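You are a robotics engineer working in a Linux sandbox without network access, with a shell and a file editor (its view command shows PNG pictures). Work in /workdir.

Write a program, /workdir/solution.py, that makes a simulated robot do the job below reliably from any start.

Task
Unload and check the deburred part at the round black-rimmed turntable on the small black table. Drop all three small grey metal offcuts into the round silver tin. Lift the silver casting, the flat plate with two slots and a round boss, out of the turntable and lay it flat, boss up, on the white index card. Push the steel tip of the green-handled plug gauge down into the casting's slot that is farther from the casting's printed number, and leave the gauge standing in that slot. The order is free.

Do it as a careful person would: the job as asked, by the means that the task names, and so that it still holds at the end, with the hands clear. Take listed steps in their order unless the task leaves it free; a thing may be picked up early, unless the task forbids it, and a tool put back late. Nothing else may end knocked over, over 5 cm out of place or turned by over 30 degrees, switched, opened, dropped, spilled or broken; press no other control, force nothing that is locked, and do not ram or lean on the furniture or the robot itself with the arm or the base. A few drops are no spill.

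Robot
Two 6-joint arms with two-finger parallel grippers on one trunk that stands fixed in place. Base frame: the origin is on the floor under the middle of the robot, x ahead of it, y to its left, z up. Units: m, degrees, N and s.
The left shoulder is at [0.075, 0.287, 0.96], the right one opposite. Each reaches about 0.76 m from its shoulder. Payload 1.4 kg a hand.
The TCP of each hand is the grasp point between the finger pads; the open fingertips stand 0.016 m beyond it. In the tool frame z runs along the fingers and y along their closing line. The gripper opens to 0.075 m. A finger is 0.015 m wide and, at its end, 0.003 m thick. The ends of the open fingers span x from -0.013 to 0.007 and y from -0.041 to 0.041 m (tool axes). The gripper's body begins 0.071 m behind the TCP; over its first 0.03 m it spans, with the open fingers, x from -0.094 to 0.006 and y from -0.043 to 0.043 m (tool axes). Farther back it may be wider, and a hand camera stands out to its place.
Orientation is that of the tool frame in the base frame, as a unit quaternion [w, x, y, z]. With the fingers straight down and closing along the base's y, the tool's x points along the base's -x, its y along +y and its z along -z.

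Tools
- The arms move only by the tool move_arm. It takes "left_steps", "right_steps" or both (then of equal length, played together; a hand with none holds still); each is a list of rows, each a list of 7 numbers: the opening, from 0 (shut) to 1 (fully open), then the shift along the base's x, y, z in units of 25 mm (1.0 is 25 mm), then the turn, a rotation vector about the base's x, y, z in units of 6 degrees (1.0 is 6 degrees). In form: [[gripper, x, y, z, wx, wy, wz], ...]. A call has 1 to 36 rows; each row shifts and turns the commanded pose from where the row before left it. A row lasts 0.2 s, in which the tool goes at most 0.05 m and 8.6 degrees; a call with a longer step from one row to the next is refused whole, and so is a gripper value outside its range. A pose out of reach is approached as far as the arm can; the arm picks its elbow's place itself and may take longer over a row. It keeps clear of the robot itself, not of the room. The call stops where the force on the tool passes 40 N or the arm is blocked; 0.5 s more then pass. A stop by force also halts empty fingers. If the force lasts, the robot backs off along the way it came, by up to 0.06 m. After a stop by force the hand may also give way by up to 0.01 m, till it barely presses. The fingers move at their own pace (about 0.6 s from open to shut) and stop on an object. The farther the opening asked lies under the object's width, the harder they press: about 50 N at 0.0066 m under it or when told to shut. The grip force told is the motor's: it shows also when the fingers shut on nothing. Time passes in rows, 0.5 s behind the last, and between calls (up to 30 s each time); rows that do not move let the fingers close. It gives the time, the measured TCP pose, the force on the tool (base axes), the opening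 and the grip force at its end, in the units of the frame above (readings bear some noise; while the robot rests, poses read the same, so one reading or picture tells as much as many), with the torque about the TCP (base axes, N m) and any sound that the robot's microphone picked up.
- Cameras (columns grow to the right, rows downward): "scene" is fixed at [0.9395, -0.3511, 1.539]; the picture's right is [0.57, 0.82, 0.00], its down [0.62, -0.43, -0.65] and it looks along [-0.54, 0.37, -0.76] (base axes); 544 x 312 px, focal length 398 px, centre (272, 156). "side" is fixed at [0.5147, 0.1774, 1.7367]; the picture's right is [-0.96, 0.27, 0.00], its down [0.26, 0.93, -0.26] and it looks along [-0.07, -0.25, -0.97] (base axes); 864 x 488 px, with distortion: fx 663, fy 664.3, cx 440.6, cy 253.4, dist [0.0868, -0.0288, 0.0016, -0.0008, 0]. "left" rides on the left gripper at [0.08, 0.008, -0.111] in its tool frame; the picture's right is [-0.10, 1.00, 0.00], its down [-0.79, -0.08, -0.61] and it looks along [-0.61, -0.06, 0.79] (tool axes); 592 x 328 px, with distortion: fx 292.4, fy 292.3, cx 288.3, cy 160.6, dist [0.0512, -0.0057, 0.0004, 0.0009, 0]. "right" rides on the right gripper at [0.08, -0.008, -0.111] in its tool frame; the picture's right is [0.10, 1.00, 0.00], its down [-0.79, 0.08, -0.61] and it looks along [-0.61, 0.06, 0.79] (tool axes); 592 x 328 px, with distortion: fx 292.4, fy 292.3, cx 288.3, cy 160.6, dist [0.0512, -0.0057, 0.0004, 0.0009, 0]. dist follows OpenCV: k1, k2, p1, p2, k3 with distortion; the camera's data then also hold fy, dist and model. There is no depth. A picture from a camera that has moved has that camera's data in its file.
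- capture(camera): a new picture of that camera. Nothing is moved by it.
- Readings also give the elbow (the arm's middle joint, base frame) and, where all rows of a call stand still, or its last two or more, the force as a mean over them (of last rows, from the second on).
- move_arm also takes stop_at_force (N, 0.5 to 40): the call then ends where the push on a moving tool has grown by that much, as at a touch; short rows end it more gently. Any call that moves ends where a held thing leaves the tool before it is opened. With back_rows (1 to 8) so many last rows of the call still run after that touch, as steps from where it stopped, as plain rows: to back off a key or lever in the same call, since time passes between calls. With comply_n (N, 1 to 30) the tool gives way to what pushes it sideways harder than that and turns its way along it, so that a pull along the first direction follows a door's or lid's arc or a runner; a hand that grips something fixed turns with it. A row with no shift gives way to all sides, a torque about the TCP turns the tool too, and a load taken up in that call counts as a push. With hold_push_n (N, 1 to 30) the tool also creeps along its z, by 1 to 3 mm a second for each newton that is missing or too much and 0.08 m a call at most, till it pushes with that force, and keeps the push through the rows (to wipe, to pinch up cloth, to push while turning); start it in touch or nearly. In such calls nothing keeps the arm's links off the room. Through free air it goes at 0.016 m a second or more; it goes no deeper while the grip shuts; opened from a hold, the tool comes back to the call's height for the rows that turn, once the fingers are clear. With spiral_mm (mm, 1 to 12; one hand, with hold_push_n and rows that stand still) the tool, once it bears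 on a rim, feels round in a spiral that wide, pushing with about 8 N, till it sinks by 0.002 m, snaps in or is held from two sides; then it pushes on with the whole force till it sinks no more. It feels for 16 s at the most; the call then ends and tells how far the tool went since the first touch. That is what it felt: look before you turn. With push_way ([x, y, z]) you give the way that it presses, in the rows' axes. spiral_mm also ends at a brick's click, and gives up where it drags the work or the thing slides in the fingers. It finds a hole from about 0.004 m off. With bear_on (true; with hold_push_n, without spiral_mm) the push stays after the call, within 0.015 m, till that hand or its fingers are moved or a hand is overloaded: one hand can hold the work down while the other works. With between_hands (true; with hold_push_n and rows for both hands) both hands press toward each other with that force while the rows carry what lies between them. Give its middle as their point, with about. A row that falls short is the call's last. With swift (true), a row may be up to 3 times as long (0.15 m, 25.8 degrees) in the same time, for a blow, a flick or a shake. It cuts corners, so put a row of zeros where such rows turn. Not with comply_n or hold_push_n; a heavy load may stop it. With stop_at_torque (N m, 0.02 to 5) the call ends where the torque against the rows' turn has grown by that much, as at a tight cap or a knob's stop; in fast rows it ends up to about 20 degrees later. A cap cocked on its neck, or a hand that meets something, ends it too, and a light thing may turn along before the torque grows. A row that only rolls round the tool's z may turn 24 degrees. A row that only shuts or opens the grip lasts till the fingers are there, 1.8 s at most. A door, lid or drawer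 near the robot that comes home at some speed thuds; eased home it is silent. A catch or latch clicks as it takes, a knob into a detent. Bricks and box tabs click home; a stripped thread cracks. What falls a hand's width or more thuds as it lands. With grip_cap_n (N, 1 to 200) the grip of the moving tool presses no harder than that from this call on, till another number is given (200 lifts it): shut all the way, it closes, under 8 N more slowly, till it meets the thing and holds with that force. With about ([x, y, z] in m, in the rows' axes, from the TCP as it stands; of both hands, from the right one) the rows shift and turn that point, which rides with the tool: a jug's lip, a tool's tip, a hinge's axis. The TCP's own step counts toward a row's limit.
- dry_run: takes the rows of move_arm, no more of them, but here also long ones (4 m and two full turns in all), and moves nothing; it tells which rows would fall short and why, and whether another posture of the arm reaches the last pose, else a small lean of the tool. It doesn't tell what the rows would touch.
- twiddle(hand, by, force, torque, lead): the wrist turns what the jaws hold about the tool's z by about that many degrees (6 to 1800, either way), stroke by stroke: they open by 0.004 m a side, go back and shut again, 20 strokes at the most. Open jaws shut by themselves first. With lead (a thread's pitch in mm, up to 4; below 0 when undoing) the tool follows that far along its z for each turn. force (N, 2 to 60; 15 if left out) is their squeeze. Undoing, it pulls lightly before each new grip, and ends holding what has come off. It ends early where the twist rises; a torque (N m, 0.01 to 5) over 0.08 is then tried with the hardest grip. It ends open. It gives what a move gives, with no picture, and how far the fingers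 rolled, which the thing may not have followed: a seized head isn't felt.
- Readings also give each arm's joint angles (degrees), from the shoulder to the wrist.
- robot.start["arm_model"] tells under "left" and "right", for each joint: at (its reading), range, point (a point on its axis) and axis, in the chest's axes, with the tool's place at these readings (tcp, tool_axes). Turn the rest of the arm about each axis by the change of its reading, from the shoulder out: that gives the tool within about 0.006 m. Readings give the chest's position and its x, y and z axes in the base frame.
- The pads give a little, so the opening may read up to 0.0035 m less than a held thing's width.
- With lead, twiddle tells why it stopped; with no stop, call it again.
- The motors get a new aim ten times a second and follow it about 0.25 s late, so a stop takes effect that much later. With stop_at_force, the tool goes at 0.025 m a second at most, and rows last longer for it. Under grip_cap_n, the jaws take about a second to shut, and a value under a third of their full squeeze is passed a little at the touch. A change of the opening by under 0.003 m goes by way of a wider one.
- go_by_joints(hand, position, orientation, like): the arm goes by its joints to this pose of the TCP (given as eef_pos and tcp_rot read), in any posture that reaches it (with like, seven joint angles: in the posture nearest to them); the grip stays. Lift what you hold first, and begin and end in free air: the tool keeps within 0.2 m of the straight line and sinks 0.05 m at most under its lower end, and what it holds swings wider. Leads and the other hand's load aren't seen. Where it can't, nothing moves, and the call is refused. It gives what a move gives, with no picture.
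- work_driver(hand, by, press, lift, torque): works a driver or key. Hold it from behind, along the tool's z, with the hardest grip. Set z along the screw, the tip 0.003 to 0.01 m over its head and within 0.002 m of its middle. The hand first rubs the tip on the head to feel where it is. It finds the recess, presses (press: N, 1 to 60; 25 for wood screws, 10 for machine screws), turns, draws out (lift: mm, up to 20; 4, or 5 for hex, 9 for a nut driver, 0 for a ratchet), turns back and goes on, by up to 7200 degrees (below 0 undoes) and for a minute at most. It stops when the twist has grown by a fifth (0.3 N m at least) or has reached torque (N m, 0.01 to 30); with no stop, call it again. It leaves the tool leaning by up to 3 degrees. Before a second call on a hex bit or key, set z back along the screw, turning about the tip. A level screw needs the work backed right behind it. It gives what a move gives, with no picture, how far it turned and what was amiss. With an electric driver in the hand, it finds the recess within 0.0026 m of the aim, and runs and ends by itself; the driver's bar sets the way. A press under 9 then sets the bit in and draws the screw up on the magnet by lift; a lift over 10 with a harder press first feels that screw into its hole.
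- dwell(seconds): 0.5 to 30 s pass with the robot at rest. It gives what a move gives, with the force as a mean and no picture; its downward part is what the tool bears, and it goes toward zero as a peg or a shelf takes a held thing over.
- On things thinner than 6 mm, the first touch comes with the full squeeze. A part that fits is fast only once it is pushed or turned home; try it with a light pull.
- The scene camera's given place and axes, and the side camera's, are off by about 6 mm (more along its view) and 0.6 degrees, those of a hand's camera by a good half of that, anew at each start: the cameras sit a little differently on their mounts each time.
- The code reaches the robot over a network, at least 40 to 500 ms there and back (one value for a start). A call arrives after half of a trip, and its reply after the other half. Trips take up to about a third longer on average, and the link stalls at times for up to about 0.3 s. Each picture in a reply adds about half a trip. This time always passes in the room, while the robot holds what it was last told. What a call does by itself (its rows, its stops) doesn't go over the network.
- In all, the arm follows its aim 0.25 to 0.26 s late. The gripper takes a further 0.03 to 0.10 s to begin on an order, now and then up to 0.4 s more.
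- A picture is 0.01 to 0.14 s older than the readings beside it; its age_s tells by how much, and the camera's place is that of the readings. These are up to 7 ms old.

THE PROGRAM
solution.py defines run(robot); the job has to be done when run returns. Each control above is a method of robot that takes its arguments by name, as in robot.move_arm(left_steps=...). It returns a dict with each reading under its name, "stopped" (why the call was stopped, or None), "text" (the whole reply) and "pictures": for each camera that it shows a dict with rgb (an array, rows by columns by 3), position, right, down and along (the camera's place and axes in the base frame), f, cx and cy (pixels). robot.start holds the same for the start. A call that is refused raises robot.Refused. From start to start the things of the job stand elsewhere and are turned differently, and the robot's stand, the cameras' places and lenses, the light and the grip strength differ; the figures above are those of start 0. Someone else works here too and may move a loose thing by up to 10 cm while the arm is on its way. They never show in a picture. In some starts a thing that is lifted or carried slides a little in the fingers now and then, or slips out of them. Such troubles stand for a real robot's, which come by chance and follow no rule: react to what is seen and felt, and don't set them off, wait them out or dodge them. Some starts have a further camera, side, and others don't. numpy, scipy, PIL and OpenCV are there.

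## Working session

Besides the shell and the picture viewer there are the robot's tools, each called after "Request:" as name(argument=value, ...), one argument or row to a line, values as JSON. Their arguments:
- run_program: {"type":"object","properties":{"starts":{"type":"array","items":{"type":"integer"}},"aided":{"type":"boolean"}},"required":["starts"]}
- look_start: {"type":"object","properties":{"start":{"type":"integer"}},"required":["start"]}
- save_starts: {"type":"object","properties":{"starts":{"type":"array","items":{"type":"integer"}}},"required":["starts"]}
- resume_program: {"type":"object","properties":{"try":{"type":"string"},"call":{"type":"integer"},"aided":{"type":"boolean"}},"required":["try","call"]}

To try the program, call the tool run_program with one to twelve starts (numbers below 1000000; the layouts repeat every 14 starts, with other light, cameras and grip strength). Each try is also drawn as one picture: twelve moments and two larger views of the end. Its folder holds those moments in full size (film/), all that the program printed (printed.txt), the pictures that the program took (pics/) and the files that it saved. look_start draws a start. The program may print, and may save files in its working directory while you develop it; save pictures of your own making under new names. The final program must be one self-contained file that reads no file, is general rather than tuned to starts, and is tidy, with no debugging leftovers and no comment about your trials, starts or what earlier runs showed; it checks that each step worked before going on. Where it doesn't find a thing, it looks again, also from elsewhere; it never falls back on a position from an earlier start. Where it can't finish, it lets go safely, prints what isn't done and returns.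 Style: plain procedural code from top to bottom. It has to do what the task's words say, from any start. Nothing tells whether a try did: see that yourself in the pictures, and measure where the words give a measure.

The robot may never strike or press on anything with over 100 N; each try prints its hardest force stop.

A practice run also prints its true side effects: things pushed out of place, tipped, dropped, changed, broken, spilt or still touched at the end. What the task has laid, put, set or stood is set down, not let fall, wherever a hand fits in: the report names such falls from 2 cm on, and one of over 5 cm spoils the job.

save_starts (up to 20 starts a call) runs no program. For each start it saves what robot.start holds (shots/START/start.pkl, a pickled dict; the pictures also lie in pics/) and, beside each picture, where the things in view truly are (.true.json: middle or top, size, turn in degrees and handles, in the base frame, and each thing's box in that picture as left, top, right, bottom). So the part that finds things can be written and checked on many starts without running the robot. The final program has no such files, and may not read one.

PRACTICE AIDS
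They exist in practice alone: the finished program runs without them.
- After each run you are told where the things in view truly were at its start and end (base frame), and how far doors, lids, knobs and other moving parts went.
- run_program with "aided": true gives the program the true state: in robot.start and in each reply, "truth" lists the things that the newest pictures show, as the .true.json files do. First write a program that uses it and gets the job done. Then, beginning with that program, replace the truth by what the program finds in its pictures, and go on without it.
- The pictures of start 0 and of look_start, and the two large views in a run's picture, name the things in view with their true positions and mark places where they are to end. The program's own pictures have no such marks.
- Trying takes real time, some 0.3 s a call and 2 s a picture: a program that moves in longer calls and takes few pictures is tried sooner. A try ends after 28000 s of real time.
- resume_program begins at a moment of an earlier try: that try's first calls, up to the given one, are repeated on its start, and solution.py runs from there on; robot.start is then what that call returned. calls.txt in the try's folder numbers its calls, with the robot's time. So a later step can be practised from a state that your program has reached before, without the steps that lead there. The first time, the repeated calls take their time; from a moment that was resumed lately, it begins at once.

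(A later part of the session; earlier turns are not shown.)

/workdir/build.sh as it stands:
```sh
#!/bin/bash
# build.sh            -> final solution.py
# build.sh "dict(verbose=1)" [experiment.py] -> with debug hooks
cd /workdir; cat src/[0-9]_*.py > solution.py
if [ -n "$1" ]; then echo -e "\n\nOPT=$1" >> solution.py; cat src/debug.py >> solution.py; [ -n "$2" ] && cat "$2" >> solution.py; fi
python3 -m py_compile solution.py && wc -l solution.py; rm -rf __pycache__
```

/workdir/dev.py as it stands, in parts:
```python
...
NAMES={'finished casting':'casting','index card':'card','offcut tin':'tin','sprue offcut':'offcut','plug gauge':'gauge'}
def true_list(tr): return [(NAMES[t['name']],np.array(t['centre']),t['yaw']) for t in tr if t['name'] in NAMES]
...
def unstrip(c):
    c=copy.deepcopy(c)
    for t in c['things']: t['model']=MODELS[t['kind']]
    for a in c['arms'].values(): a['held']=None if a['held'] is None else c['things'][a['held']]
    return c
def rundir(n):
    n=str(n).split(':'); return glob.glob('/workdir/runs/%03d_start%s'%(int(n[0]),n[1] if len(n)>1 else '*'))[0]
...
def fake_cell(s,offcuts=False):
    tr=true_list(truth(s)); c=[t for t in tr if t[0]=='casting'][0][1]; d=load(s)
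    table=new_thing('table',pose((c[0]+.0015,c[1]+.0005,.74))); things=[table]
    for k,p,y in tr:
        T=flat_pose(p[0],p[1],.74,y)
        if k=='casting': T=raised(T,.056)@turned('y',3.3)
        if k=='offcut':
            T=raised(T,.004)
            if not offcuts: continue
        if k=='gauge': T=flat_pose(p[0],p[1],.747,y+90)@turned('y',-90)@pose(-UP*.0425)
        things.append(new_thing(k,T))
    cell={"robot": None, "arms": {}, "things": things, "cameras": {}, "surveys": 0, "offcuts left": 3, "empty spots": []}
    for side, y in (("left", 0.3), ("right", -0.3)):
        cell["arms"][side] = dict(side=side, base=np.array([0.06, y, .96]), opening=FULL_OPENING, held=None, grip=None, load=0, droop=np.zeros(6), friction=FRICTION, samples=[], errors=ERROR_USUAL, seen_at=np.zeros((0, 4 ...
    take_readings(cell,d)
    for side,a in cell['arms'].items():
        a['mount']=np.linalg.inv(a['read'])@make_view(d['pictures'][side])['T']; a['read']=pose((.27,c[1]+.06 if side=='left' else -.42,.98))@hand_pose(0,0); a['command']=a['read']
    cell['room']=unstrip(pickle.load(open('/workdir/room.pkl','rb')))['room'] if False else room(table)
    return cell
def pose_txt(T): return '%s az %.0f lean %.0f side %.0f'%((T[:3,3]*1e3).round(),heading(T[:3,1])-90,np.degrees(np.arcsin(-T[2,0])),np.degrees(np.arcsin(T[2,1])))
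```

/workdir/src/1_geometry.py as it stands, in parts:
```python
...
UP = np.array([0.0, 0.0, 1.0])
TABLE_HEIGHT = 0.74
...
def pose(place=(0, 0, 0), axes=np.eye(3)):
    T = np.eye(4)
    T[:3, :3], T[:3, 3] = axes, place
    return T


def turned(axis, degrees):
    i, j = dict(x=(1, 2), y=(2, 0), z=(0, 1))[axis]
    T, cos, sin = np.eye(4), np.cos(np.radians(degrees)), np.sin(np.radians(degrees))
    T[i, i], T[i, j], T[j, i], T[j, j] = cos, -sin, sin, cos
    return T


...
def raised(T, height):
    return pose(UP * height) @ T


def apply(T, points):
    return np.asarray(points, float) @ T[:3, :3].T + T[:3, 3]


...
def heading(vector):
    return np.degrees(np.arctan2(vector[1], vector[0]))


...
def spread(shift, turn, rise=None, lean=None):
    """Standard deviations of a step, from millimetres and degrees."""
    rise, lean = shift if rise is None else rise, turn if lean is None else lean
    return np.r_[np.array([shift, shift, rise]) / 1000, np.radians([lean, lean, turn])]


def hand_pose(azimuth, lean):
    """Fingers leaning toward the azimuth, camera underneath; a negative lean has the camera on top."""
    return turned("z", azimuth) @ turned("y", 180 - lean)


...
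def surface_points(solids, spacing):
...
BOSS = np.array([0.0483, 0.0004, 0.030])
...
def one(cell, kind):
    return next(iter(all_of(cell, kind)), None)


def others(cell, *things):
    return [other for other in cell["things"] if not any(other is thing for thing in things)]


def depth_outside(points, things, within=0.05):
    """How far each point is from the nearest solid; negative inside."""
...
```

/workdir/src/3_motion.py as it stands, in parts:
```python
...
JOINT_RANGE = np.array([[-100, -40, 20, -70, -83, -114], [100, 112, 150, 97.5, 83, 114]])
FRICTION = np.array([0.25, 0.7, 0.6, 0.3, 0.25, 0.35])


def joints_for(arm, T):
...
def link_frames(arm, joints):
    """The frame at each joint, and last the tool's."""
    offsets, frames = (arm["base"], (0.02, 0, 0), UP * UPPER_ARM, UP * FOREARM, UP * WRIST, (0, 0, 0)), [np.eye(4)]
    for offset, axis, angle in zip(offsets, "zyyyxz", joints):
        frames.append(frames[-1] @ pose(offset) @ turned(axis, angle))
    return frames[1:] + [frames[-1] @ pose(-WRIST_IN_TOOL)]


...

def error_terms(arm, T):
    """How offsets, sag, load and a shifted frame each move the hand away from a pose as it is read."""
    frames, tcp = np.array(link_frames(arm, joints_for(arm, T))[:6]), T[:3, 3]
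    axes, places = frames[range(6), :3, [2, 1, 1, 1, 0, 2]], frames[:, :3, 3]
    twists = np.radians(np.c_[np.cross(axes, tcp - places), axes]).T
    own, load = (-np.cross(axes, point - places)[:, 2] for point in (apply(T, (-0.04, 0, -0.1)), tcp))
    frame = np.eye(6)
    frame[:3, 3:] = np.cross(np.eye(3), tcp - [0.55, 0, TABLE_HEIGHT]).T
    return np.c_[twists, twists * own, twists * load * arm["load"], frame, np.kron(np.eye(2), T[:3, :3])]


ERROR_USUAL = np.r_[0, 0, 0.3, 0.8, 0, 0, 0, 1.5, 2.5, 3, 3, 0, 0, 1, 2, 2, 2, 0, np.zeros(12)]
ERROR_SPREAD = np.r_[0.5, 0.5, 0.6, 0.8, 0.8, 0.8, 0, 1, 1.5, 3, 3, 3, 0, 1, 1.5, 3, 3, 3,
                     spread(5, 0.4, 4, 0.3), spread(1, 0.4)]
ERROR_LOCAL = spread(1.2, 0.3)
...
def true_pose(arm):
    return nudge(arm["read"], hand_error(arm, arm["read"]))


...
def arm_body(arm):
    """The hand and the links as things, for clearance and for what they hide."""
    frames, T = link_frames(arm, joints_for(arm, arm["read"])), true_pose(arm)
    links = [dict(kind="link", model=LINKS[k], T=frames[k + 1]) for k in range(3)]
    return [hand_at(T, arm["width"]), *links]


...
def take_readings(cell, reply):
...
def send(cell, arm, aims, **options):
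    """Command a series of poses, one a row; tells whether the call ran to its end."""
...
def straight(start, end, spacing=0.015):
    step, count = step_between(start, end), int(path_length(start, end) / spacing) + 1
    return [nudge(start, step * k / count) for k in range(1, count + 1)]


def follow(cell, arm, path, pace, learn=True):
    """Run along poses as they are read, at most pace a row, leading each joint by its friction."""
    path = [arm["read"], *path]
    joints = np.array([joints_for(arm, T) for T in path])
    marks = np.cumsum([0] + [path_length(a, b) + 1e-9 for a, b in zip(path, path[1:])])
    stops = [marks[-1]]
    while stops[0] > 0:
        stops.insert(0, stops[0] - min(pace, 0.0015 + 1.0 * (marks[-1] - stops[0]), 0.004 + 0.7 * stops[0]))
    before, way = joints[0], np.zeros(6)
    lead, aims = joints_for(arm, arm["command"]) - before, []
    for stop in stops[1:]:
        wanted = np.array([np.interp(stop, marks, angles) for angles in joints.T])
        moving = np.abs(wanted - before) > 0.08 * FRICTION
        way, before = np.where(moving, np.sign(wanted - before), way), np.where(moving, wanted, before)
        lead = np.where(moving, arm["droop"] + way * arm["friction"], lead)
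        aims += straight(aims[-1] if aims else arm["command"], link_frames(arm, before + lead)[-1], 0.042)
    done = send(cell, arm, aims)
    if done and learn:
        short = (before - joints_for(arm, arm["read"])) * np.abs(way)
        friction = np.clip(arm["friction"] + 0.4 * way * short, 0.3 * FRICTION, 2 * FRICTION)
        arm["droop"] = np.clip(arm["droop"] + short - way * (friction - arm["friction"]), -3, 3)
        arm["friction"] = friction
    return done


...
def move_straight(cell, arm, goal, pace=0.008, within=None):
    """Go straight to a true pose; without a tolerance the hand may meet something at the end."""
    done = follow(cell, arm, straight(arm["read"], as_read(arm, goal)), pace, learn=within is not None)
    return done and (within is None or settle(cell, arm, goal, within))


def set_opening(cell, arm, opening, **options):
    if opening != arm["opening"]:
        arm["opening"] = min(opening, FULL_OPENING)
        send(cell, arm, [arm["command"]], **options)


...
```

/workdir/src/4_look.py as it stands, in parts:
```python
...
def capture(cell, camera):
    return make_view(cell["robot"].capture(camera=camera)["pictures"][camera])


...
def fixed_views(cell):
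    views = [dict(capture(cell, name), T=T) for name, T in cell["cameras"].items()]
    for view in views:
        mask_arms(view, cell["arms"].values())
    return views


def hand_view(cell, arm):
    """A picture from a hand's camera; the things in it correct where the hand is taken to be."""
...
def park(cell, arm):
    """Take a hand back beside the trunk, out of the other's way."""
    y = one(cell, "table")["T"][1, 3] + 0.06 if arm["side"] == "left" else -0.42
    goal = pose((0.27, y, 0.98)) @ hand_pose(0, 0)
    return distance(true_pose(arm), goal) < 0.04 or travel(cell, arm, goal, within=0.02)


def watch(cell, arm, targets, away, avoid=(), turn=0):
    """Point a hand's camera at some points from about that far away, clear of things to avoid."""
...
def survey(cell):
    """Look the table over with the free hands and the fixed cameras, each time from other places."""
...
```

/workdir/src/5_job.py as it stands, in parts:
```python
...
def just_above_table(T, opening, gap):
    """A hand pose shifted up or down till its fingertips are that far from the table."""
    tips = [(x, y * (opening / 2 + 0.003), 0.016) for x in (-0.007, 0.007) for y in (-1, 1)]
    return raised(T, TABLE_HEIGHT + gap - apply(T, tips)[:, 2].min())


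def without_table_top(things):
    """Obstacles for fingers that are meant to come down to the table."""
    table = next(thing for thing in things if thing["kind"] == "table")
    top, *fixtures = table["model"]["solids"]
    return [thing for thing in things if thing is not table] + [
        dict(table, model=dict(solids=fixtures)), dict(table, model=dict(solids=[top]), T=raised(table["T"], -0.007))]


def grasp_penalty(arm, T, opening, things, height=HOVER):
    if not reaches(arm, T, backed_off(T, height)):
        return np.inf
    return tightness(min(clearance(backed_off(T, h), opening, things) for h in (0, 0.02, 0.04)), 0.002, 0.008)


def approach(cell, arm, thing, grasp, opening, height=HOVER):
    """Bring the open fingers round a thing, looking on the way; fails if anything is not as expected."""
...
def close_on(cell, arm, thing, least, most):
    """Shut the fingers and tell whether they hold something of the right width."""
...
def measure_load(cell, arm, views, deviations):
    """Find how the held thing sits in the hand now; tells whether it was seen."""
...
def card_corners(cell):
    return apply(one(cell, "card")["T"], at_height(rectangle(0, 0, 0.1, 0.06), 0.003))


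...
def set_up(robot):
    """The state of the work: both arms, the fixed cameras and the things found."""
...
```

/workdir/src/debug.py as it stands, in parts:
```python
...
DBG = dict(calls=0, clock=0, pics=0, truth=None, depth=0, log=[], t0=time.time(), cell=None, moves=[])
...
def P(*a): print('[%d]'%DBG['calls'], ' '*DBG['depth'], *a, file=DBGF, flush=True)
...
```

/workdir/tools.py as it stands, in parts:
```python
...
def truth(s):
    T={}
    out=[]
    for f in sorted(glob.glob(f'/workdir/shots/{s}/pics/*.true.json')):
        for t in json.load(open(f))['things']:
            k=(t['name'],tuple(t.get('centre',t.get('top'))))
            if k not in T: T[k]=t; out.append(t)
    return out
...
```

```bash
cd /workdir && python3 - <<'E'
s=open('src/3_motion.py').read()
s=s.replace('''FRICTION = np.array([0.25, 0.7, 0.6, 0.3, 0.25, 0.35])
''','''STIFFNESS = np.radians([80, 80, 80, 10, 10, 10])    # N m per degree
FRICTION = np.array([0.25, 0.7, 0.6, 0.3, 0.25, 0.35])
''')
s=s.replace('''def error_terms(arm, T):
    """How offsets, sag, load and a shifted frame each move the hand away from a pose as it is read."""
    frames, tcp = np.array(link_frames(arm, joints_for(arm, T))[:6]), T[:3, 3]
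    axes, places = frames[range(6), :3, [2, 1, 1, 1, 0, 2]], frames[:, :3, 3]
    twists = np.radians(np.c_[np.cross(axes, tcp - places), axes]).T
    own, load = (-np.cross(axes, point - places)[:, 2] for point in (apply(T, (-0.04, 0, -0.1)), tcp))
    frame = np.eye(6)
    frame[:3, 3:] = np.cross(np.eye(3), tcp - [0.55, 0, TABLE_HEIGHT]).T
    return np.c_[twists, twists * own, twists * load * arm["load"], frame, np.kron(np.eye(2), T[:3, :3])]


ERROR_USUAL = np.r_[0, 0, 0.3, 0.8, 0, 0, 0, 1.5, 2.5, 3, 3, 0, 0, 1, 2, 2, 2, 0, np.zeros(12)]
ERROR_SPREAD = np.r_[0.5, 0.5, 0.6, 0.8, 0.8, 0.8, 0, 1, 1.5, 3, 3, 3, 0, 1, 1.5, 3, 3, 3,
''','''def jacobian(arm, joints, point=(0, 0, 0)):
    """The step of a point in the tool frame for a radian of each joint."""
    frames = np.array(link_frames(arm, joints))
    axes = frames[range(6), :3, [2, 1, 1, 1, 0, 2]]
    return np.c_[np.cross(axes, apply(frames[6], point) - frames[:6, :3, 3]), axes].T


def sag(arm, joints):
    """How far each joint gives way to the load."""
    return -jacobian(arm, joints, arm["load_point"])[2] * arm["load"] / STIFFNESS


def error_terms(arm, T):
    """How offsets, own weight, load and a shifted frame each move the hand away from a pose as it is read."""
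    joints = joints_for(arm, T)
    twists, own = np.radians(jacobian(arm, joints)), -jacobian(arm, joints, (-0.04, 0, -0.1))[2]
    frame = np.eye(6)
    frame[:3, 3:] = np.cross(np.eye(3), T[:3, 3] - [0.55, 0, TABLE_HEIGHT]).T
    return np.c_[twists, twists * own, twists * sag(arm, joints) * STIFFNESS, frame, np.kron(np.eye(2), T[:3, :3])]


ERROR_USUAL = np.r_[0, 0, 0.3, 0.8, 0, 0, 0, 0.5, 1, 1, 1, 0, 0, 0.03, 0.05, 0.3, 0.3, 0, np.zeros(12)]
ERROR_SPREAD = np.r_[0.5, 0.6, 0.8, 1.2, 0.8, 0.8, 0, 1, 1.5, 3, 3, 3, 0, 0.06, 0.1, 0.4, 0.4, 0.4,
''')
s=s.replace('''    before, way = joints[0], np.zeros(6)
    lead, aims = joints_for(arm, arm["command"]) - before, []
''','''    before, way = joints[0], np.zeros(6)
    lead, aims = joints_for(arm, arm["command"]) - before + sag(arm, before), []
''')
s=s.replace('''        lead = np.where(moving, arm["droop"] + way * arm["friction"], lead)
        aims += straight(aims[-1] if aims else arm["command"], link_frames(arm, before + lead)[-1], 0.042)
''','''        lead = np.where(moving, arm["droop"] + way * arm["friction"] * (1 + arm["load"] / 12), lead)
        aim = link_frames(arm, before + lead - sag(arm, before))[-1]
        aims += straight(aims[-1] if aims else arm["command"], aim, 0.042)
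''')
s=s.replace('''def set_opening(''','''def bear(cell, arm, newtons):
    """Take up or hand over a load's weight, slowly and without moving the hand."""
    joints = joints_for(arm, arm["read"])
    unloaded = joints_for(arm, arm["command"]) + sag(arm, joints)
    arm["load"] = newtons
    send(cell, arm, straight(arm["command"], link_frames(arm, unloaded - sag(arm, joints))[-1], 0.004))


def set_opening(''')
open('src/3_motion.py','w').write(s)
s=open('src/5_job.py').read()
s=s.replace("held=None, grip=None, load=0, droop","held=None, grip=None, load=0, load_point=np.zeros(3), droop")
open('src/5_job.py','w').write(s)
s=open('dev.py').read()
s=s.replace("load=0, droop","load=0, load_point=np.zeros(3), droop")
open('dev.py','w').write(s)
E
mkdir -p ex; cat > ex/a.py <<'E'
def tr(name):
    return [(np.array(x['centre'])*1e3-0,x['yaw'],x['tilt']) for x in DBG['truth'] if NAMES.get(x['name'])==name]
def peek(cell,arm,name,txt):
    r=cell['robot'].dwell(seconds=1.0); take_readings(cell,r); cell['robot'].capture(camera='side')
    P('PEEK',txt,tr(name),'w %.1f'%(arm['width']*1e3),'grip',r[arm['side']+'_gripper_force'],pose_txt(true_pose(arm)))
def experiment(robot):
    cell=set_up(robot); DBG['cell']=cell
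    left,right=cell['arms']['left'],cell['arms']['right']
    y=one(cell,'table')['T'][1,3]
    if y<0.05:
        survey(cell); park(cell,left)
        g=one(cell,'gauge'); p=apply(g['T'],UP*.074)
        T=hand_pose(heading(-g['T'][:3,2]),10); T=just_above_table(pose(p-.011*T[:3,2])@T,.034,.001)
        P('grasp',pose_txt(T),grasp_penalty(right,T,.034,without_table_top(others(cell,g)+cell['room'])))
        approach(cell,right,g,T,.034); close_on(cell,right,g,.008,.02); peek(cell,right,'gauge','closed')
        move_straight(cell,right,raised(true_pose(right),.1),.008,within=.005); peek(cell,right,'gauge','lifted'); hand_view(cell,right)
        move_straight(cell,right,raised(true_pose(right),-.04),.008,within=.005); peek(cell,right,'gauge','lowered')
        for cap in (15,8,5,3,2,1):
            send(cell,right,[right['command']]*5,grip_cap_n=cap); peek(cell,right,'gauge','cap %d'%cap)
        hand_view(cell,right)
    else:
        survey(cell)
        c=one(cell,'casting'); T=c['T']@pose(BOSS+UP*.005)@hand_pose(90,58)
        park(cell,left); watch(cell,right,card_corners(cell),.3)
        approach(cell,left,c,T,.06,.04); close_on(cell,left,c,.03,.045); peek(cell,left,'casting','closed')
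        T0=true_pose(left)
        left['load_point']=apply(left['grip'],(.006,0,.01)); bear(cell,left,6.3); peek(cell,left,'casting','borne')
        move_straight(cell,left,raised(T0,.035),.005,within=.004); peek(cell,left,'casting','lifted')
        measure_load(cell,left,[hand_view(cell,left),*fixed_views(cell)],spread(4,5))
        for d in (-12,0,8):
            move_straight(cell,left,raised(T0@turned('y',d),.04),.008,within=.004); peek(cell,left,'casting','lean %d'%d)
            measure_load(cell,left,[hand_view(cell,left),*fixed_views(cell)],spread(4,5))
E
./build.sh "dict(verbose=1)" ex/a.py
```

```text
1547 solution.py
```

Request:
run_program(
  starts=[0,3],
  aided=true,
)

```text
start 0: the program ran to its end; ended at 95 s after 50 calls; force stops 0; side effects: slot gauge is still touched; picture: runs/009_start0/film.png
truly, at the start (base frame, m): sprue offcut middle [0.509, -0.227, 0.744], turned -135.0 degrees; offcut tin middle [0.499, -0.053, 0.765], turned -135.0 degrees; sprue offcut middle [0.512, -0.181, 0.744], turned -115.0 degrees; sprue offcut middle [0.507, 0.11, 0.744], turned 6.0 degrees; finished casting middle [0.654, 0.03, 0.819], turned -135.0 degrees; index card middle [0.575, -0.169, 0.741], turned -85.0 degrees; plug gauge middle [0.523, -0.286, 0.747], turned -85.0 degrees; deburred slot top [0.659, 0.062, 0.797], turned -135.0 degrees
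truly, at the end (base frame, m): sprue offcut middle [0.509, -0.227, 0.744], turned -135.0 degrees; offcut tin middle [0.499, -0.053, 0.765], turned -135.0 degrees; sprue offcut middle [0.512, -0.181, 0.744], turned -115.0 degrees; sprue offcut middle [0.507, 0.11, 0.744], turned 6.0 degrees; finished casting middle [0.654, 0.03, 0.819], turned -135.0 degrees; index card middle [0.575, -0.169, 0.741], turned -85.0 degrees; plug gauge middle [0.521, -0.287, 0.805], turned -85.0 degrees; deburred slot top [0.659, 0.062, 0.797], turned -135.0 degrees; black turntable middle [0.656, 0.03, 0.763], turned to -0.0 degrees (shut 0.0, open 360.0)
truly, parts that move: black turntable turns from 0 (shut) to 360 (open) degrees: -0 at the start, -0 to -0 on the way, -0 at the end

start 3: the program ran to its end; ended at 106 s after 53 calls; force stops 0; side effects: casting done is still touched; casting done doesn't lie flat; picture: runs/009_start3/film.png
truly, at the start (base frame, m): sprue offcut middle [0.465, -0.104, 0.744], turned 121.0 degrees; offcut tin middle [0.463, 0.053, 0.765], turned -135.0 degrees; sprue offcut middle [0.522, 0.011, 0.744], turned 132.0 degrees; sprue offcut middle [0.532, 0.206, 0.744], turned 116.0 degrees; finished casting middle [0.619, 0.136, 0.819], turned -135.0 degrees; index card middle [0.54, -0.063, 0.741], turned -85.0 degrees; plug gauge middle [0.488, -0.18, 0.747], turned -85.0 degrees; deburred slot top [0.623, 0.168, 0.797], turned -135.0 degrees; black turntable middle [0.62, 0.136, 0.763], turned to -0.0 degrees (shut 0.0, open 360.0); console emergency stop button middle [0.353, 0.566, 1.13], slid to 0.0 (shut 0.0, open 0.006); reset button middle [0.28, 0.597, 0.988], slid to -0.0 (shut 0.0, open 0.004)
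truly, at the end (base frame, m): offcut tin middle [0.463, 0.053, 0.765], turned -135.0 degrees; sprue offcut middle [0.522, 0.011, 0.744], turned 132.0 degrees; sprue offcut middle [0.532, 0.206, 0.744], turned 116.0 degrees; finished casting middle [0.616, 0.139, 0.856], turned -135.0 degrees; index card middle [0.54, -0.063, 0.741], turned -85.0 degrees; plug gauge middle [0.488, -0.18, 0.747], turned -85.0 degrees; deburred slot top [0.618, 0.174, 0.838], turned -135.0 degrees; black turntable middle [0.62, 0.136, 0.763], turned to 0.0 degrees (shut 0.0, open 360.0)
truly, parts that move: black turntable turns from 0 (shut) to 360 (open) degrees: -0 at the start, -0 to -0 on the way, 0 at the end; console emergency stop button slides from 0 (shut) to 6 (open) mm: 0 at the start, 0 to 0 on the way, 0 at the end; reset button slides from 0 (shut) to 4 (open) mm: -0 at the start, -0 to -0 on the way, -0 at the end
```

```bash
cd /workdir && for s in 0 3; do echo == $s; sed -n '/survey$/,$p' runs/009_start$s/dbg.txt | grep -v "  \. " | cut -c1-220; done
```

```text
== 0
[0]  >> survey
[1]   travel right True n 1 to [ 517. -251.  866.] miss [0.2 0.8 1.4] [ 0.4 -0.1 -0.4] F [-13.4  -2.   -2.3] w 75.0
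[2]   view right e [-5.1 -1.  -2.5] [-0.6  1.9 -0.8] d [ 0.7 -0.4  1. ] [-0.5  0.3 -0.8]  tab 0.70/345 cas 0.79/77 tin 0.88/111 car 1.00/92 gau 0.66/64
[3]   travel right True n 1 to [ 514. -121.  863.] miss [ 2.4  0.  -4.4] [-0.1 -0.3  0.2] F [8.3 4.1 0.8] w 75.0
[4]   view right e [-4.7 -4.6 -4.4] [-1.3  2.2 -0.9] d [ 0.  -1.7 -0.5] [-0.3  0.5 -0.1]  tab 0.69/505 cas 0.75/65 tin 0.82/213 car 1.02/116
[5]   travel right True n 1 to [ 270. -420.  980.] miss [-2.4  0.7  1.7] [-0.1  0.2 -0. ] F [-1.3  0.9 -2.3] w 75.0
[6]   travel left True n 1 to [496.  85. 857.] miss [ 1.3 -0.4  0.8] [ 0.  -0.1 -0. ] F [-6.  2.  0.] w 75.0
[7]   view left e [-3.   8.3 -4.3] [ 2.2  2.8 -1.1] d [3.1 5.3 1. ] [ 1.4  1.3 -1.1]  tab 0.63/401 cas 0.68/208 tin 0.88/155 car 0.83/22 gau 0.76/47
[9]  survey
[10]  travel left True n 1 to [270.  92. 980.] miss [-1.   0.6 -1.2] [-0.   0.1 -0.1] F [ 2.8 -1.9  0.9] w 75.0
[10]  grasp [ 484. -287.  758.] az 4 lean 10 side 0 1.4776666528456637
[11]   travel right True n 1 to [ 479. -287.  818.] miss [-0.9  1.6  3.2] [ 0.  -0.   0.3] F [-4.7 -1.2  0.3] w 75.0
[12]   view right e [-6.1  0.2 -2.3] [-0.4  2.2 -1. ] d [1.2 0.9 1. ] [ 0.   0.1 -0.1]  tab 0.83/410 cas 0.43/21 tin 0.78/49 car 1.00/73 gau 0.61/80 off 0.49/37 off 0.46/36
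[16]   move_straight right True n 1 to [ 483. -287.  778.] miss [-2.8 -0.2 -1.8] [ 0.   0.4 -0.2] F [-2.7  0.6  1.4] w 33.9
[17]   view right e [-6.4  1.9 -1.4] [-0.4  2.2 -0.8] d [0.2 2.  0.8] [-0.1 -0.   0.2]  tab 0.84/304 tin 0.63/10 car 1.02/64 gau 0.60/89 off 0.44/42 off 0.41/41
[20]   move_straight right True n 3 to [ 484. -288.  758.] miss [-0.8 -0.5 -0.8] [-0.1  0.3 -0.2] F [ 1.9  0.2 -0.2] w 33.9
[20]  approach -> True
[21]  close_on gauge True w 15.0 err[-1.7  0.7 -0. ] yaw 9/-85.0 tilt 90.0/90 F [ 2.  -0.2  0.8]
[23]  PEEK closed [(array([ 524., -287.,  747.]), -85.0, 90)] w 15.0 grip 50.2 [ 484. -288.  757.] az 4 lean 10 side -0
[25]  move_straight right True n 2 to [ 484. -288.  857.] miss [-0.4  0.3  0.6] [ 0.1 -0.  -0.3] F [-3.4 -0.8 -2.7] w 15.0
[27]  PEEK lifted [(array([ 522., -287.,  849.]), -85.0, 90)] w 15.0 grip 50.6 [ 483. -288.  858.] az 4 lean 10 side -0
[28]  view right e [-6.3  0.3 -3.1] [-0.3  2.2 -0.9] d [-0.4  0.3 -0.5] [0.1 0.  0.1]  tab 0.77/398 cas 0.74/67 tin 0.93/70 car 1.03/90 gau 0.52/52 off 0.55/34 off 0.57/33
[29]  move_straight right True n 1 to [ 483. -288.  818.] miss [0.5 0.1 0.3] [-0.1  0.  -0.1] F [-1.   0.2  1.6] w 15.0
[31]  PEEK lowered [(array([ 523., -286.,  809.]), -85.0, 90)] w 15.0 grip 49.8 [ 483. -288.  818.] az 4 lean 10 side 0
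[34]  PEEK cap 15 [(array([ 521., -287.,  805.]), -85.0, 90)] w 15.1 grip 16.8 [ 482. -288.  815.] az 4 lean 10 side 0
[37]  PEEK cap 8 [(array([ 521., -287.,  805.]), -85.0, 90)] w 15.0 grip 10.8 [ 482. -288.  815.] az 4 lean 10 side 0
[40]  PEEK cap 5 [(array([ 521., -287.,  805.]), -85.0, 90)] w 15.5 grip 6.7 [ 482. -288.  815.] az 4 lean 10 side 0
[43]  PEEK cap 3 [(array([ 521., -287.,  805.]), -85.0, 90)] w 15.5 grip 6.0 [ 482. -288.  814.] az 4 lean 10 side 0
[46]  PEEK cap 2 [(array([ 521., -287.,  805.]), -85.0, 90)] w 15.5 grip 5.1 [ 482. -288.  814.] az 4 lean 10 side 0
[49]  PEEK cap 1 [(array([ 521., -287.,  805.]), -85.0, 90)] w 15.6 grip 4.8 [ 482. -288.  814.] az 4 lean 9 side 0
[50]  view right e [-6.3  1.3 -2.1] [-0.3  2.2 -0.9] d [-0.1  0.1 -0. ] [0. 0. 0.]  tab 0.83/369 cas 0.23/9 tin 0.78/33 car 1.02/84 gau 0.53/58 off 0.58/38 off 0.54/37
[50]  clock 94s real 200s cpu 32s
== 3
[0]  >> survey
[1]   travel left True n 1 to [270. 198. 980.] miss [-0.1 -0.1 -0.5] [-0.   0.3  0.2] F [ 2.9 -2.5  1.8] w 75.0
[2]   travel right True n 1 to [ 489. -147.  860.] miss [0.3 0.3 1.8] [ 0.1 -0.2 -0.2] F [-8.  -2.2 -1.2] w 75.0
[3]   view right e [-1.6  0.5 -1.6] [-2.4  1.   1.2] d [4.1 2.5 1.8] [-1.8 -0.5  1.2]  tab 0.68/384 cas 0.57/27 tin 0.87/145 car 1.01/84 gau 0.67/58
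[4]   travel right True n 1 to [476. -25. 853.] miss [-2.8  0.3 -4.3] [-0.1  0.7 -0. ] F [5.8 2.7 0.8] w 75.0
[5]   view right e [ 0.  -4.1 -3.8] [-2.9  0.5  0.4] d [ 2.1 -3.1  0.2] [-0.4  0.  -0.3]  tab 0.68/498 cas 0.73/117 tin 0.83/177 car 1.02/104
[6]   travel right True n 1 to [ 270. -420.  980.] miss [ 0.7 -1.4 -0. ] [0.1 0.4 0.3] F [-4.7  3.2 -3.7] w 75.0
[7]   travel left True n 1 to [483. 172. 866.] miss [0.2 0.8 0.8] [ 0.3 -0.1  0.1] F [-6.3  2.  -1.2] w 75.0
[8]   view left e [ 0.1  1.1 -1.2] [-1.4  0.  -3.4] d [ 5.9 -0.7  2.1] [-1.9 -1.5 -3.4]  tab 0.75/203 cas 0.77/215 tin 0.83/209 car 0.93/36 gau 0.60/21
[10]  survey
[11]  travel left True n 1 to [270. 198. 980.] miss [-1.  -1.1 -1. ] [-0.1  0.  -0.3] F [ 4.1 -0.5  1. ] w 75.0
[12]  travel right True n 1 to [490. -90. 902.] miss [-0.5  0.1  2.4] [ 0.1 -0.3 -0.1] F [-6.8 -4.4 -2.5] w 75.0
[13]   travel left True n 1 to [565. 118. 867.] miss [1.7 0.4 0.6] [ 0.2 -0.3  0.1] F [-2.8  1.4  1.4] w 75.0
[14]   view left e [-0.8  1.1  0.5] [ 1.3 -1.9 -2.9] d [0.5 1.3 1.2] [ 0.7 -0.8  0.1]  tab 0.50/165 cas 0.87/213 tin 0.84/26 car 0.93/37 gau 0.52/37
[18]   move_straight left True n 1 to [574. 110. 846.] miss [-0.2  0.7 -0.1] [-0.1  0.  -0.1] F [-1.5  0.8  2. ] w 60.2
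[19]   view left e [-0.5  3.  -0.2] [ 1.3 -2.2 -2.7] d [ 0.4  1.9 -0.7] [-0.  -0.3  0.2]  tab 0.49/114 cas 0.83/421 tin 0.64/58 car 0.90/33 gau 0.37/36
[22]   move_straight left True n 3 to [581. 101. 826.] miss [ 0.7 -0.9  0.4] [-0.2 -0.2  0.1] F [1.2 0.3 1.3] w 60.2
[22]  approach -> True
[23]  close_on casting True w 39.4 err[ 0.8 -1.6 -1.9] yaw -136/-135.0 tilt 3.1/3 F [ 0.2 -0.3  1.6]
[25]  PEEK closed [(array([618., 135., 819.]), -135.0, 3)] w 39.4 grip 57.6 [582. 101. 827.] az -46 lean 58 side 3
[28]  PEEK borne [(array([619., 135., 819.]), -135.0, 3)] w 39.4 grip 58.2 [581. 101. 826.] az -46 lean 59 side 3
[29]  move_straight left True n 1 to [582. 101. 862.] miss [-1.2  1.5 -2.6] [0.3 0.2 0.1] F [ -0.8   0.3 -10.8] w 39.4
[31]  PEEK lifted [(array([617., 136., 851.]), -135.0, 4)] w 39.4 grip 58.2 [581. 102. 859.] az -46 lean 58 side 3
[32]  view left e [-2.1  3.1 -2.5] [ 1.5 -1.7 -2.8] d [ 0.3 -0.1  0.5] [ 0.1 -0.1 -0.1]  tab 0.40/110 cas 0.65/472 tin 0.55/8 car 0.99/38 gau 0.47/28
[34]  measure_load True sup ['0.78/468', '0.78/76', '0.76/110'] err[-0.  -0.7 -1.1] yaw -135/-135.0 tilt 3.2/4 grip [ 0.8  0.3 -0.2] [-0.8  0.5 -0.6] w 39.4
[36]  move_straight left True n 2 to [582. 101. 867.] miss [ 0.5 -0.6 -0.4] [ 0.2 -0.1  0.2] F [  0.7  -0.3 -10. ] w 39.4
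[38]  PEEK lean -12 [(array([621., 132., 858.]), -135.0, 12)] w 39.4 grip 58.6 [582. 100. 867.] az -46 lean 70 side 3
[39]  view left e [-2.6  3.  -2.5] [ 1.9 -2.1 -2.4] d [-0.1 -0.1  0.3] [ 0.  -0.1 -0.1]  tab 0.61/88 cas 0.76/468 gau 0.31/5
[41]  measure_load True sup ['0.80/464', '0.79/72', '0.69/119'] err[-0.1 -0.3 -1.3] yaw -135/-135.0 tilt 12.6/12 grip [ 0.5  0.1 -0.4] [-0.3 -0.2  0.1] w 39.4
[42]  move_straight left True n 1 to [582. 101. 867.] miss [ 0.2 -1.9  2.5] [-0.5 -0.  -0.2] F [-5.3  2.5 -5.2] w 39.4
[44]  PEEK lean 0 [(array([619., 135., 860.]), -135.0, 3)] w 39.4 grip 57.9 [582.  99. 869.] az -46 lean 59 side 3
[45]  view left e [-1.9  2.8 -2.7] [ 1.4 -1.8 -2.7] d [ 0.3 -0.  -0.3] [-0.1 -0.1  0.1]  tab 0.48/160 cas 0.72/464 car 0.99/31 gau 0.60/20
[47]  measure_load True sup ['0.76/461', '0.77/77', '0.78/112'] err[-0.  -0.9 -1.5] yaw -136/-135.0 tilt 2.9/3 grip [ 0.3  0.6 -0.8] [0.4 0.3 0.1] w 39.4
[48]  move_straight left True n 1 to [582. 101. 867.] miss [-1.5  1.5 -2.2] [-0.1 -0.  -0.3] F [-6.1  2.3 -5.9] w 39.4
[50]  PEEK lean 8 [(array([616., 139., 856.]), -135.0, 9)] w 39.4 grip 57.7 [580. 102. 865.] az -46 lean 51 side 3
[51]  view left e [-1.2  2.4 -2.6] [ 1.2 -1.6 -3. ] d [ 0.3 -0.2  0. ] [0.1 0.  0. ]  tab 0.43/99 cas 0.78/461 tin 0.66/15 car 0.99/49 gau 0.50/41
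[53]  measure_load True sup ['0.78/464', '0.75/74', '0.72/99'] err[ 0.2 -2.  -1.1] yaw -134/-135.0 tilt 8.6/9 grip [-0.3 -0.4  0.5] [-1.1 -0.2 -0.8] w 39.4
[53]  clock 104s real 236s cpu 38s
```

```bash
cd /workdir
sed -n 1,34p runs/008_start11/dbg.txt | cut -c1-330; python3 - <<'E'
import pickle
R=pickle.load(open('/workdir/runs/008_start11/log.pkl','rb'))
for c,k,r in R['moves']:
    if r['stopped']: print(c,list(k),r); break
E
sed -n 1,30p runs/008_start11/calls.txt | cut -c1-200
```

```text
[0]  offset [-4.2  7.9  0. ]
[0]  mount [  77.3    6.5 -105.2]
[0]  mount [  79.6   -8.6 -106.1]
[0]  >> survey
[1]   travel right True n 1 to [ 504. -247.  863.] miss [-1.7  1.6  0.7] [ 0.   0.3 -0.2] F [-6.2 -1.5  0.6] w 75.0
[2]   view right e [-2.7  8.2  1.3] [ 1.4 -2.5 -1.7] d [ 6.7  9.4 10.7] [ 1.7 -5.1 -1.7]  tab 0.70/297 cas 0.74/181 tin 0.88/121 car 1.03/82 gau 0.62/52
[3]   travel right True n 1 to [ 502. -120.  857.] miss [ 3.5 -0.4  1. ] [ 0.2 -0.2 -0. ] F [-10.8  -5.   -1.2] w 75.0
[4]   view right e [-3.1 10.   1.9] [ 1.8 -2.1 -1.6] d [-0.4  0.9  0.1] [-0.  -0.2 -0.1]  tab 0.67/538 cas 0.71/93 tin 0.81/208 car 1.04/100
[5]   travel right True n 1 to [ 270. -420.  980.] miss [-2.5  1.2 -2.6] [0.1 0.2 0.1] F [-3.1  1.8 -3.7] w 75.0
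[6]   travel left True n 1 to [491.  91. 858.] miss [ 1.8 -1.2  2.4] [-0.2 -0.5  0.1] F [-5.2  2.   0.2] w 74.8
[7]   view left e [-4.1  5.8 -0.4] [ 1.5 -0.8  0.2] d [ 4.9  1.4 11.3] [ 0.3 -3.2  0.2]  tab 0.66/381 cas 0.83/214 tin 0.92/183 car 0.90/32 gau 0.76/41
[9]  survey
[9]    . table [651.  38. 740.] sure 0.00 unseen
[9]    . casting [649.  37. 819.] sure 0.87 err[-0.5 -1.  -0.3] yaw -135/-135.0 tilt 3.8/3
[9]    . tin [495. -45. 765.] sure 0.83 err[ 0.3  0.  -0.1] yaw -0/-135.0 tilt 0.1/0
[9]    . card [ 586. -152.  740.] sure 1.00 err[ 0.1  0.3 -0.6] yaw 55/-126.0 tilt 0.1/0
[9]    . gauge [ 520. -279.  747.] sure 0.63 err[ 0.8 -0.7  0.1] yaw 3/-85.0 tilt 90.0/90
[9]    . offcut [ 506. -219.  744.] sure 0.59 err[ 1.3  0.2 -0.2] yaw -131/-135.0 tilt 0.0/0
[9]    . offcut [519.  59. 744.] sure 0.54 err[-0.1 -0.2 -0.1] yaw 138/134.0 tilt 0.0/0
[9]    . offcut [ 632. -205.  744.] sure 0.47 err[-0.6  1.1 -0. ] yaw -36/-41.0 tilt 0.0/0
[9]  >> clear_offcuts
[9]   plan_offcut_grasp 1.6s ['right', '[516.  58. 762.] az -222 lean -8 side -12', 0.034]
[10]   travel left True n 1 to [270.  98. 980.] miss [-2.2  0.3 -1.8] [ 0.1  0.2 -0.1] F [ 3.2 -2.2  1.2] w 74.8
[11]     !! None right hand out of reach, approached as far as the arm can: row 21 (row 21: the arm would meet the other arm; short by 0.006 m and 1.0 degrees)
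[11]    travel right False n 1 to [509.  56. 822.] miss [ 3.3 -5.5  9.2] [ 0.9 -0.6 -1.7] F [-5.3 -6.   0.2] w 75.0
[11]   approach -> False
[11]   plan_offcut_grasp 1.4s ['right', '[516.  58. 762.] az -222 lean -8 side -12', 0.034]
[12]     !! None right hand out of reach, approached as far as the arm can: row 1 (row 1: the arm would meet the other arm; short by 0.004 m and 1.0 degrees)
[12]    travel right False n 1 to [509.  56. 822.] miss [ 3.3 -5.5  9.2] [ 0.9 -0.6 -1.7] F [-4.9 -6.   0.7] w 75.0
[12]   approach -> False
[12]   plan_offcut_grasp 1.4s ['right', '[516.  58. 762.] az -222 lean -8 side -12', 0.034]
[13]     !! None right hand out of reach, approached as far as the arm can: row 1 (row 1: the arm would meet the other arm; short by 0.004 m and 1.0 degrees)
[13]    travel right False n 1 to [509.  56. 822.] miss [ 3.3 -5.4  9.1] [ 0.9 -0.6 -1.7] F [-5.2 -3.8  0.1] w 75.0
[13]   approach -> False
1 19.7 s move_arm
2 20.0 s capture
3 23.8 s move_arm
4 24.1 s capture
5 29.6 s move_arm
6 33.0 s move_arm
7 33.3 s capture
8 34.6 s capture
9 35.1 s capture
10 45.0 s move_arm
11 50.6 s move_arm
12 53.0 s move_arm
13 55.4 s move_arm
14 57.8 s move_arm
15 60.3 s move_arm
16 63.0 s move_arm
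17 65.4 s move_arm
18 67.8 s move_arm
19 70.4 s move_arm
20 72.9 s move_arm
21 75.1 s move_arm
22 77.8 s move_arm
23 101.2 s move_arm
24 105.0 s move_arm
25 105.3 s capture
26 106.6 s capture
27 107.1 s capture
28 108.9 s move_arm
29 110.7 s move_arm
30 111.0 s capture
```

```bash
cd /workdir && cat > t12.py <<'E'
from dev import *
for run in ('8:11','8:1','8:9'):
  R=pickle.load(open(rundir(run)+'/log.pkl','rb'))
  cell=unstrip(R['log'][0]['cell'])
  for a in cell['arms'].values(): a['load_point']=np.zeros(3); a['errors']=a['errors']*0
  res=[]
  for c,k,r in R['moves']:
    take_readings(cell,r); L,Rr=[arm_body(a) for a in cell['arms'].values()]
    g=[[depth_outside(apply(a['T'],surface_points(a['model']['solids'],.02)),[b],.3).min() for b in Rr] for a in L]
    if np.min(g)<.09 and c not in range(12,22): print(run,c,(np.array(g)*1e3).round().astype(int).tolist(),'meet' in str(r))
E
python3 t12.py | head -40; python3 - <<'E'
import sys; sys.path.insert(0,'/workdir')
from dev import *
for s in range(14):
    d=load(s); print(s,d['left_eef_pos'],d['right_eef_pos'],[p.round(2) for k,p,y in true_list(truth(s)) if k=='casting'])
E
```

```text
8:11 11 [[30, 62, -33, 14], [161, 250, 252, 245], [173, 143, 56, 85], [96, 112, 4, 24]] True
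8:11 22 [[31, 62, -33, 15], [160, 251, 252, 245], [175, 142, 57, 86], [97, 113, 5, 24]] True
8:11 42 [[76, 189, 180, 188], [300, 300, 300, 300], [148, 163, 158, 249], [98, 185, 173, 204]] False
8:11 43 [[71, 187, 175, 183], [300, 300, 299, 300], [145, 161, 156, 247], [96, 182, 170, 200]] False
8:11 44 [[74, 188, 175, 184], [300, 300, 300, 300], [144, 161, 156, 247], [95, 183, 170, 201]] False
8:11 49 [[76, 188, 175, 184], [300, 300, 300, 300], [144, 162, 156, 247], [98, 184, 170, 202]] False
8:11 54 [[77, 189, 176, 185], [300, 300, 300, 300], [145, 162, 157, 246], [99, 185, 171, 202]] False
8:11 59 [[76, 190, 178, 187], [300, 300, 300, 300], [144, 164, 158, 247], [98, 186, 173, 204]] False
8:11 60 [[74, 191, 178, 186], [300, 300, 300, 300], [142, 164, 158, 245], [96, 187, 173, 203]] False
8:11 61 [[75, 190, 177, 185], [300, 300, 300, 300], [143, 164, 158, 246], [97, 186, 172, 203]] False
8:11 62 [[76, 192, 179, 188], [300, 300, 300, 300], [145, 165, 160, 248], [98, 188, 174, 205]] False
8:11 63 [[79, 190, 176, 186], [300, 300, 300, 300], [146, 163, 157, 246], [98, 185, 171, 203]] False
8:11 68 [[75, 190, 177, 186], [300, 300, 300, 300], [144, 163, 157, 248], [97, 185, 172, 203]] False
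8:11 69 [[77, 191, 179, 187], [300, 300, 300, 300], [144, 165, 159, 247], [98, 187, 173, 204]] False
8:11 70 [[76, 191, 178, 187], [300, 300, 300, 300], [144, 164, 159, 247], [98, 186, 173, 204]] False
8:11 71 [[77, 192, 180, 188], [300, 300, 300, 300], [144, 165, 159, 246], [98, 188, 174, 205]] False
8:11 72 [[77, 190, 177, 186], [300, 300, 300, 300], [144, 163, 158, 247], [98, 186, 172, 203]] False
8:11 73 [[77, 191, 178, 187], [300, 300, 300, 300], [145, 164, 158, 247], [99, 187, 173, 204]] False
8:11 78 [[74, 202, 191, 183], [297, 300, 300, 300], [133, 178, 174, 238], [82, 197, 185, 199]] False
8:11 84 [[75, 201, 182, 166], [287, 294, 300, 300], [123, 179, 179, 235], [88, 197, 190, 192]] False
8:11 85 [[64, 174, 153, 168], [300, 300, 294, 300], [155, 154, 158, 261], [106, 164, 158, 207]] False
8:1 31 [[125, 165, 89, 114], [300, 300, 300, 300], [171, 190, 156, 161], [160, 179, 133, 151]] False
8:1 33 [[124, 163, 88, 113], [300, 300, 300, 300], [168, 191, 155, 159], [160, 177, 132, 150]] False
8:1 38 [[126, 164, 90, 114], [300, 300, 300, 300], [170, 190, 157, 160], [162, 177, 133, 151]] False
8:1 52 [[117, 152, 88, 104], [300, 300, 300, 300], [169, 196, 153, 141], [151, 171, 128, 139]] False
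8:1 56 [[114, 154, 85, 101], [300, 300, 300, 300], [165, 197, 150, 138], [147, 173, 125, 136]] False
8:1 57 [[115, 153, 86, 102], [253, 300, 300, 300], [166, 196, 151, 140], [149, 172, 126, 137]] False
8:1 110 [[15, 300, 80, 61], [207, 300, 239, 245], [57, 261, 72, 97], [22, 293, 75, 59]] False
8:1 111 [[14, 300, 78, 61], [206, 300, 238, 243], [60, 260, 72, 97], [20, 291, 73, 57]] False
8:1 116 [[15, 300, 102, 72], [204, 300, 237, 242], [15, 269, 59, 72], [7, 300, 80, 58]] False
8:1 117 [[16, 300, 106, 73], [205, 300, 238, 243], [16, 270, 61, 73], [11, 300, 81, 59]] False
8:1 118 [[15, 300, 104, 70], [204, 300, 237, 242], [14, 269, 59, 71], [9, 300, 79, 57]] False
8:1 121 [[17, 300, 112, 76], [207, 300, 238, 244], [18, 272, 69, 73], [14, 300, 87, 64]] False
8:1 122 [[8, 300, 104, 76], [207, 300, 239, 244], [17, 269, 68, 74], [12, 300, 88, 62]] False
8:1 123 [[2, 300, 85, 45], [219, 300, 253, 275], [52, 255, 85, 109], [21, 285, 70, 73]] False
8:9 3 [[84, 171, 83, 86], [245, 300, 300, 300], [134, 175, 123, 105], [130, 162, 103, 115]] False
8:9 42 [[96, 163, 53, 82], [300, 298, 292, 298], [141, 173, 106, 94], [113, 156, 80, 98]] False
8:9 44 [[101, 154, 66, 86], [300, 293, 292, 297], [177, 173, 126, 115], [117, 150, 97, 102]] False
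8:9 45 [[101, 155, 67, 87], [252, 293, 293, 298], [176, 173, 125, 115], [118, 150, 98, 102]] False
8:9 46 [[96, 164, 54, 82], [252, 296, 291, 298], [142, 174, 107, 96], [112, 154, 82, 97]] False
0 [0.2594, 0.0846, 0.9952] [0.2337, -0.4928, 0.9922] [array([0.65, 0.03, 0.82])]
1 [0.3053, 0.1381, 0.9943] [0.2662, -0.4547, 0.9926] [array([0.69, 0.14, 0.82])]
2 [0.2665, 0.0519, 0.9955] [0.3212, -0.2286, 0.9944] [array([0.62, 0.06, 0.82])]
3 [0.2941, 0.154, 0.9946] [0.3031, -0.1371, 0.9947] [array([0.62, 0.14, 0.82])]
4 [0.259, 0.0835, 0.9946] [0.3068, -0.1382, 0.9977] [array([0.62, 0.06, 0.82])]
5 [0.2613, 0.0822, 0.9948] [0.2534, -0.4733, 0.993] [array([0.65, 0.1 , 0.82])]
6 [0.3084, 0.1304, 0.9945] [0.3293, -0.2153, 0.9942] [array([0.69, 0.06, 0.82])]
7 [0.2937, 0.1543, 0.9939] [0.2682, -0.4583, 0.992] [array([0.69, 0.14, 0.82])]
8 [0.2852, 0.1733, 0.9941] [0.266, -0.0636, 0.9942] [array([0.65, 0.17, 0.82])]
9 [0.301, 0.1419, 0.9946] [0.2553, -0.4719, 0.9925] [array([0.58, 0.1 , 0.82])]
10 [0.3014, 0.1407, 1.0209] [0.2755, -0.4424, 0.9918] [array([0.65, 0.17, 0.82])]
11 [0.2657, 0.058, 0.9955] [0.2309, -0.4953, 1.0212] [array([0.65, 0.03, 0.82])]
12 [0.2624, 0.0729, 0.9954] [0.2753, -0.1892, 1.0241] [array([0.62, 0.06, 0.82])]
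13 [0.2617, 0.0812, 0.9941] [0.2475, -0.4812, 0.9934] [array([0.69, 0.06, 0.82])]
```

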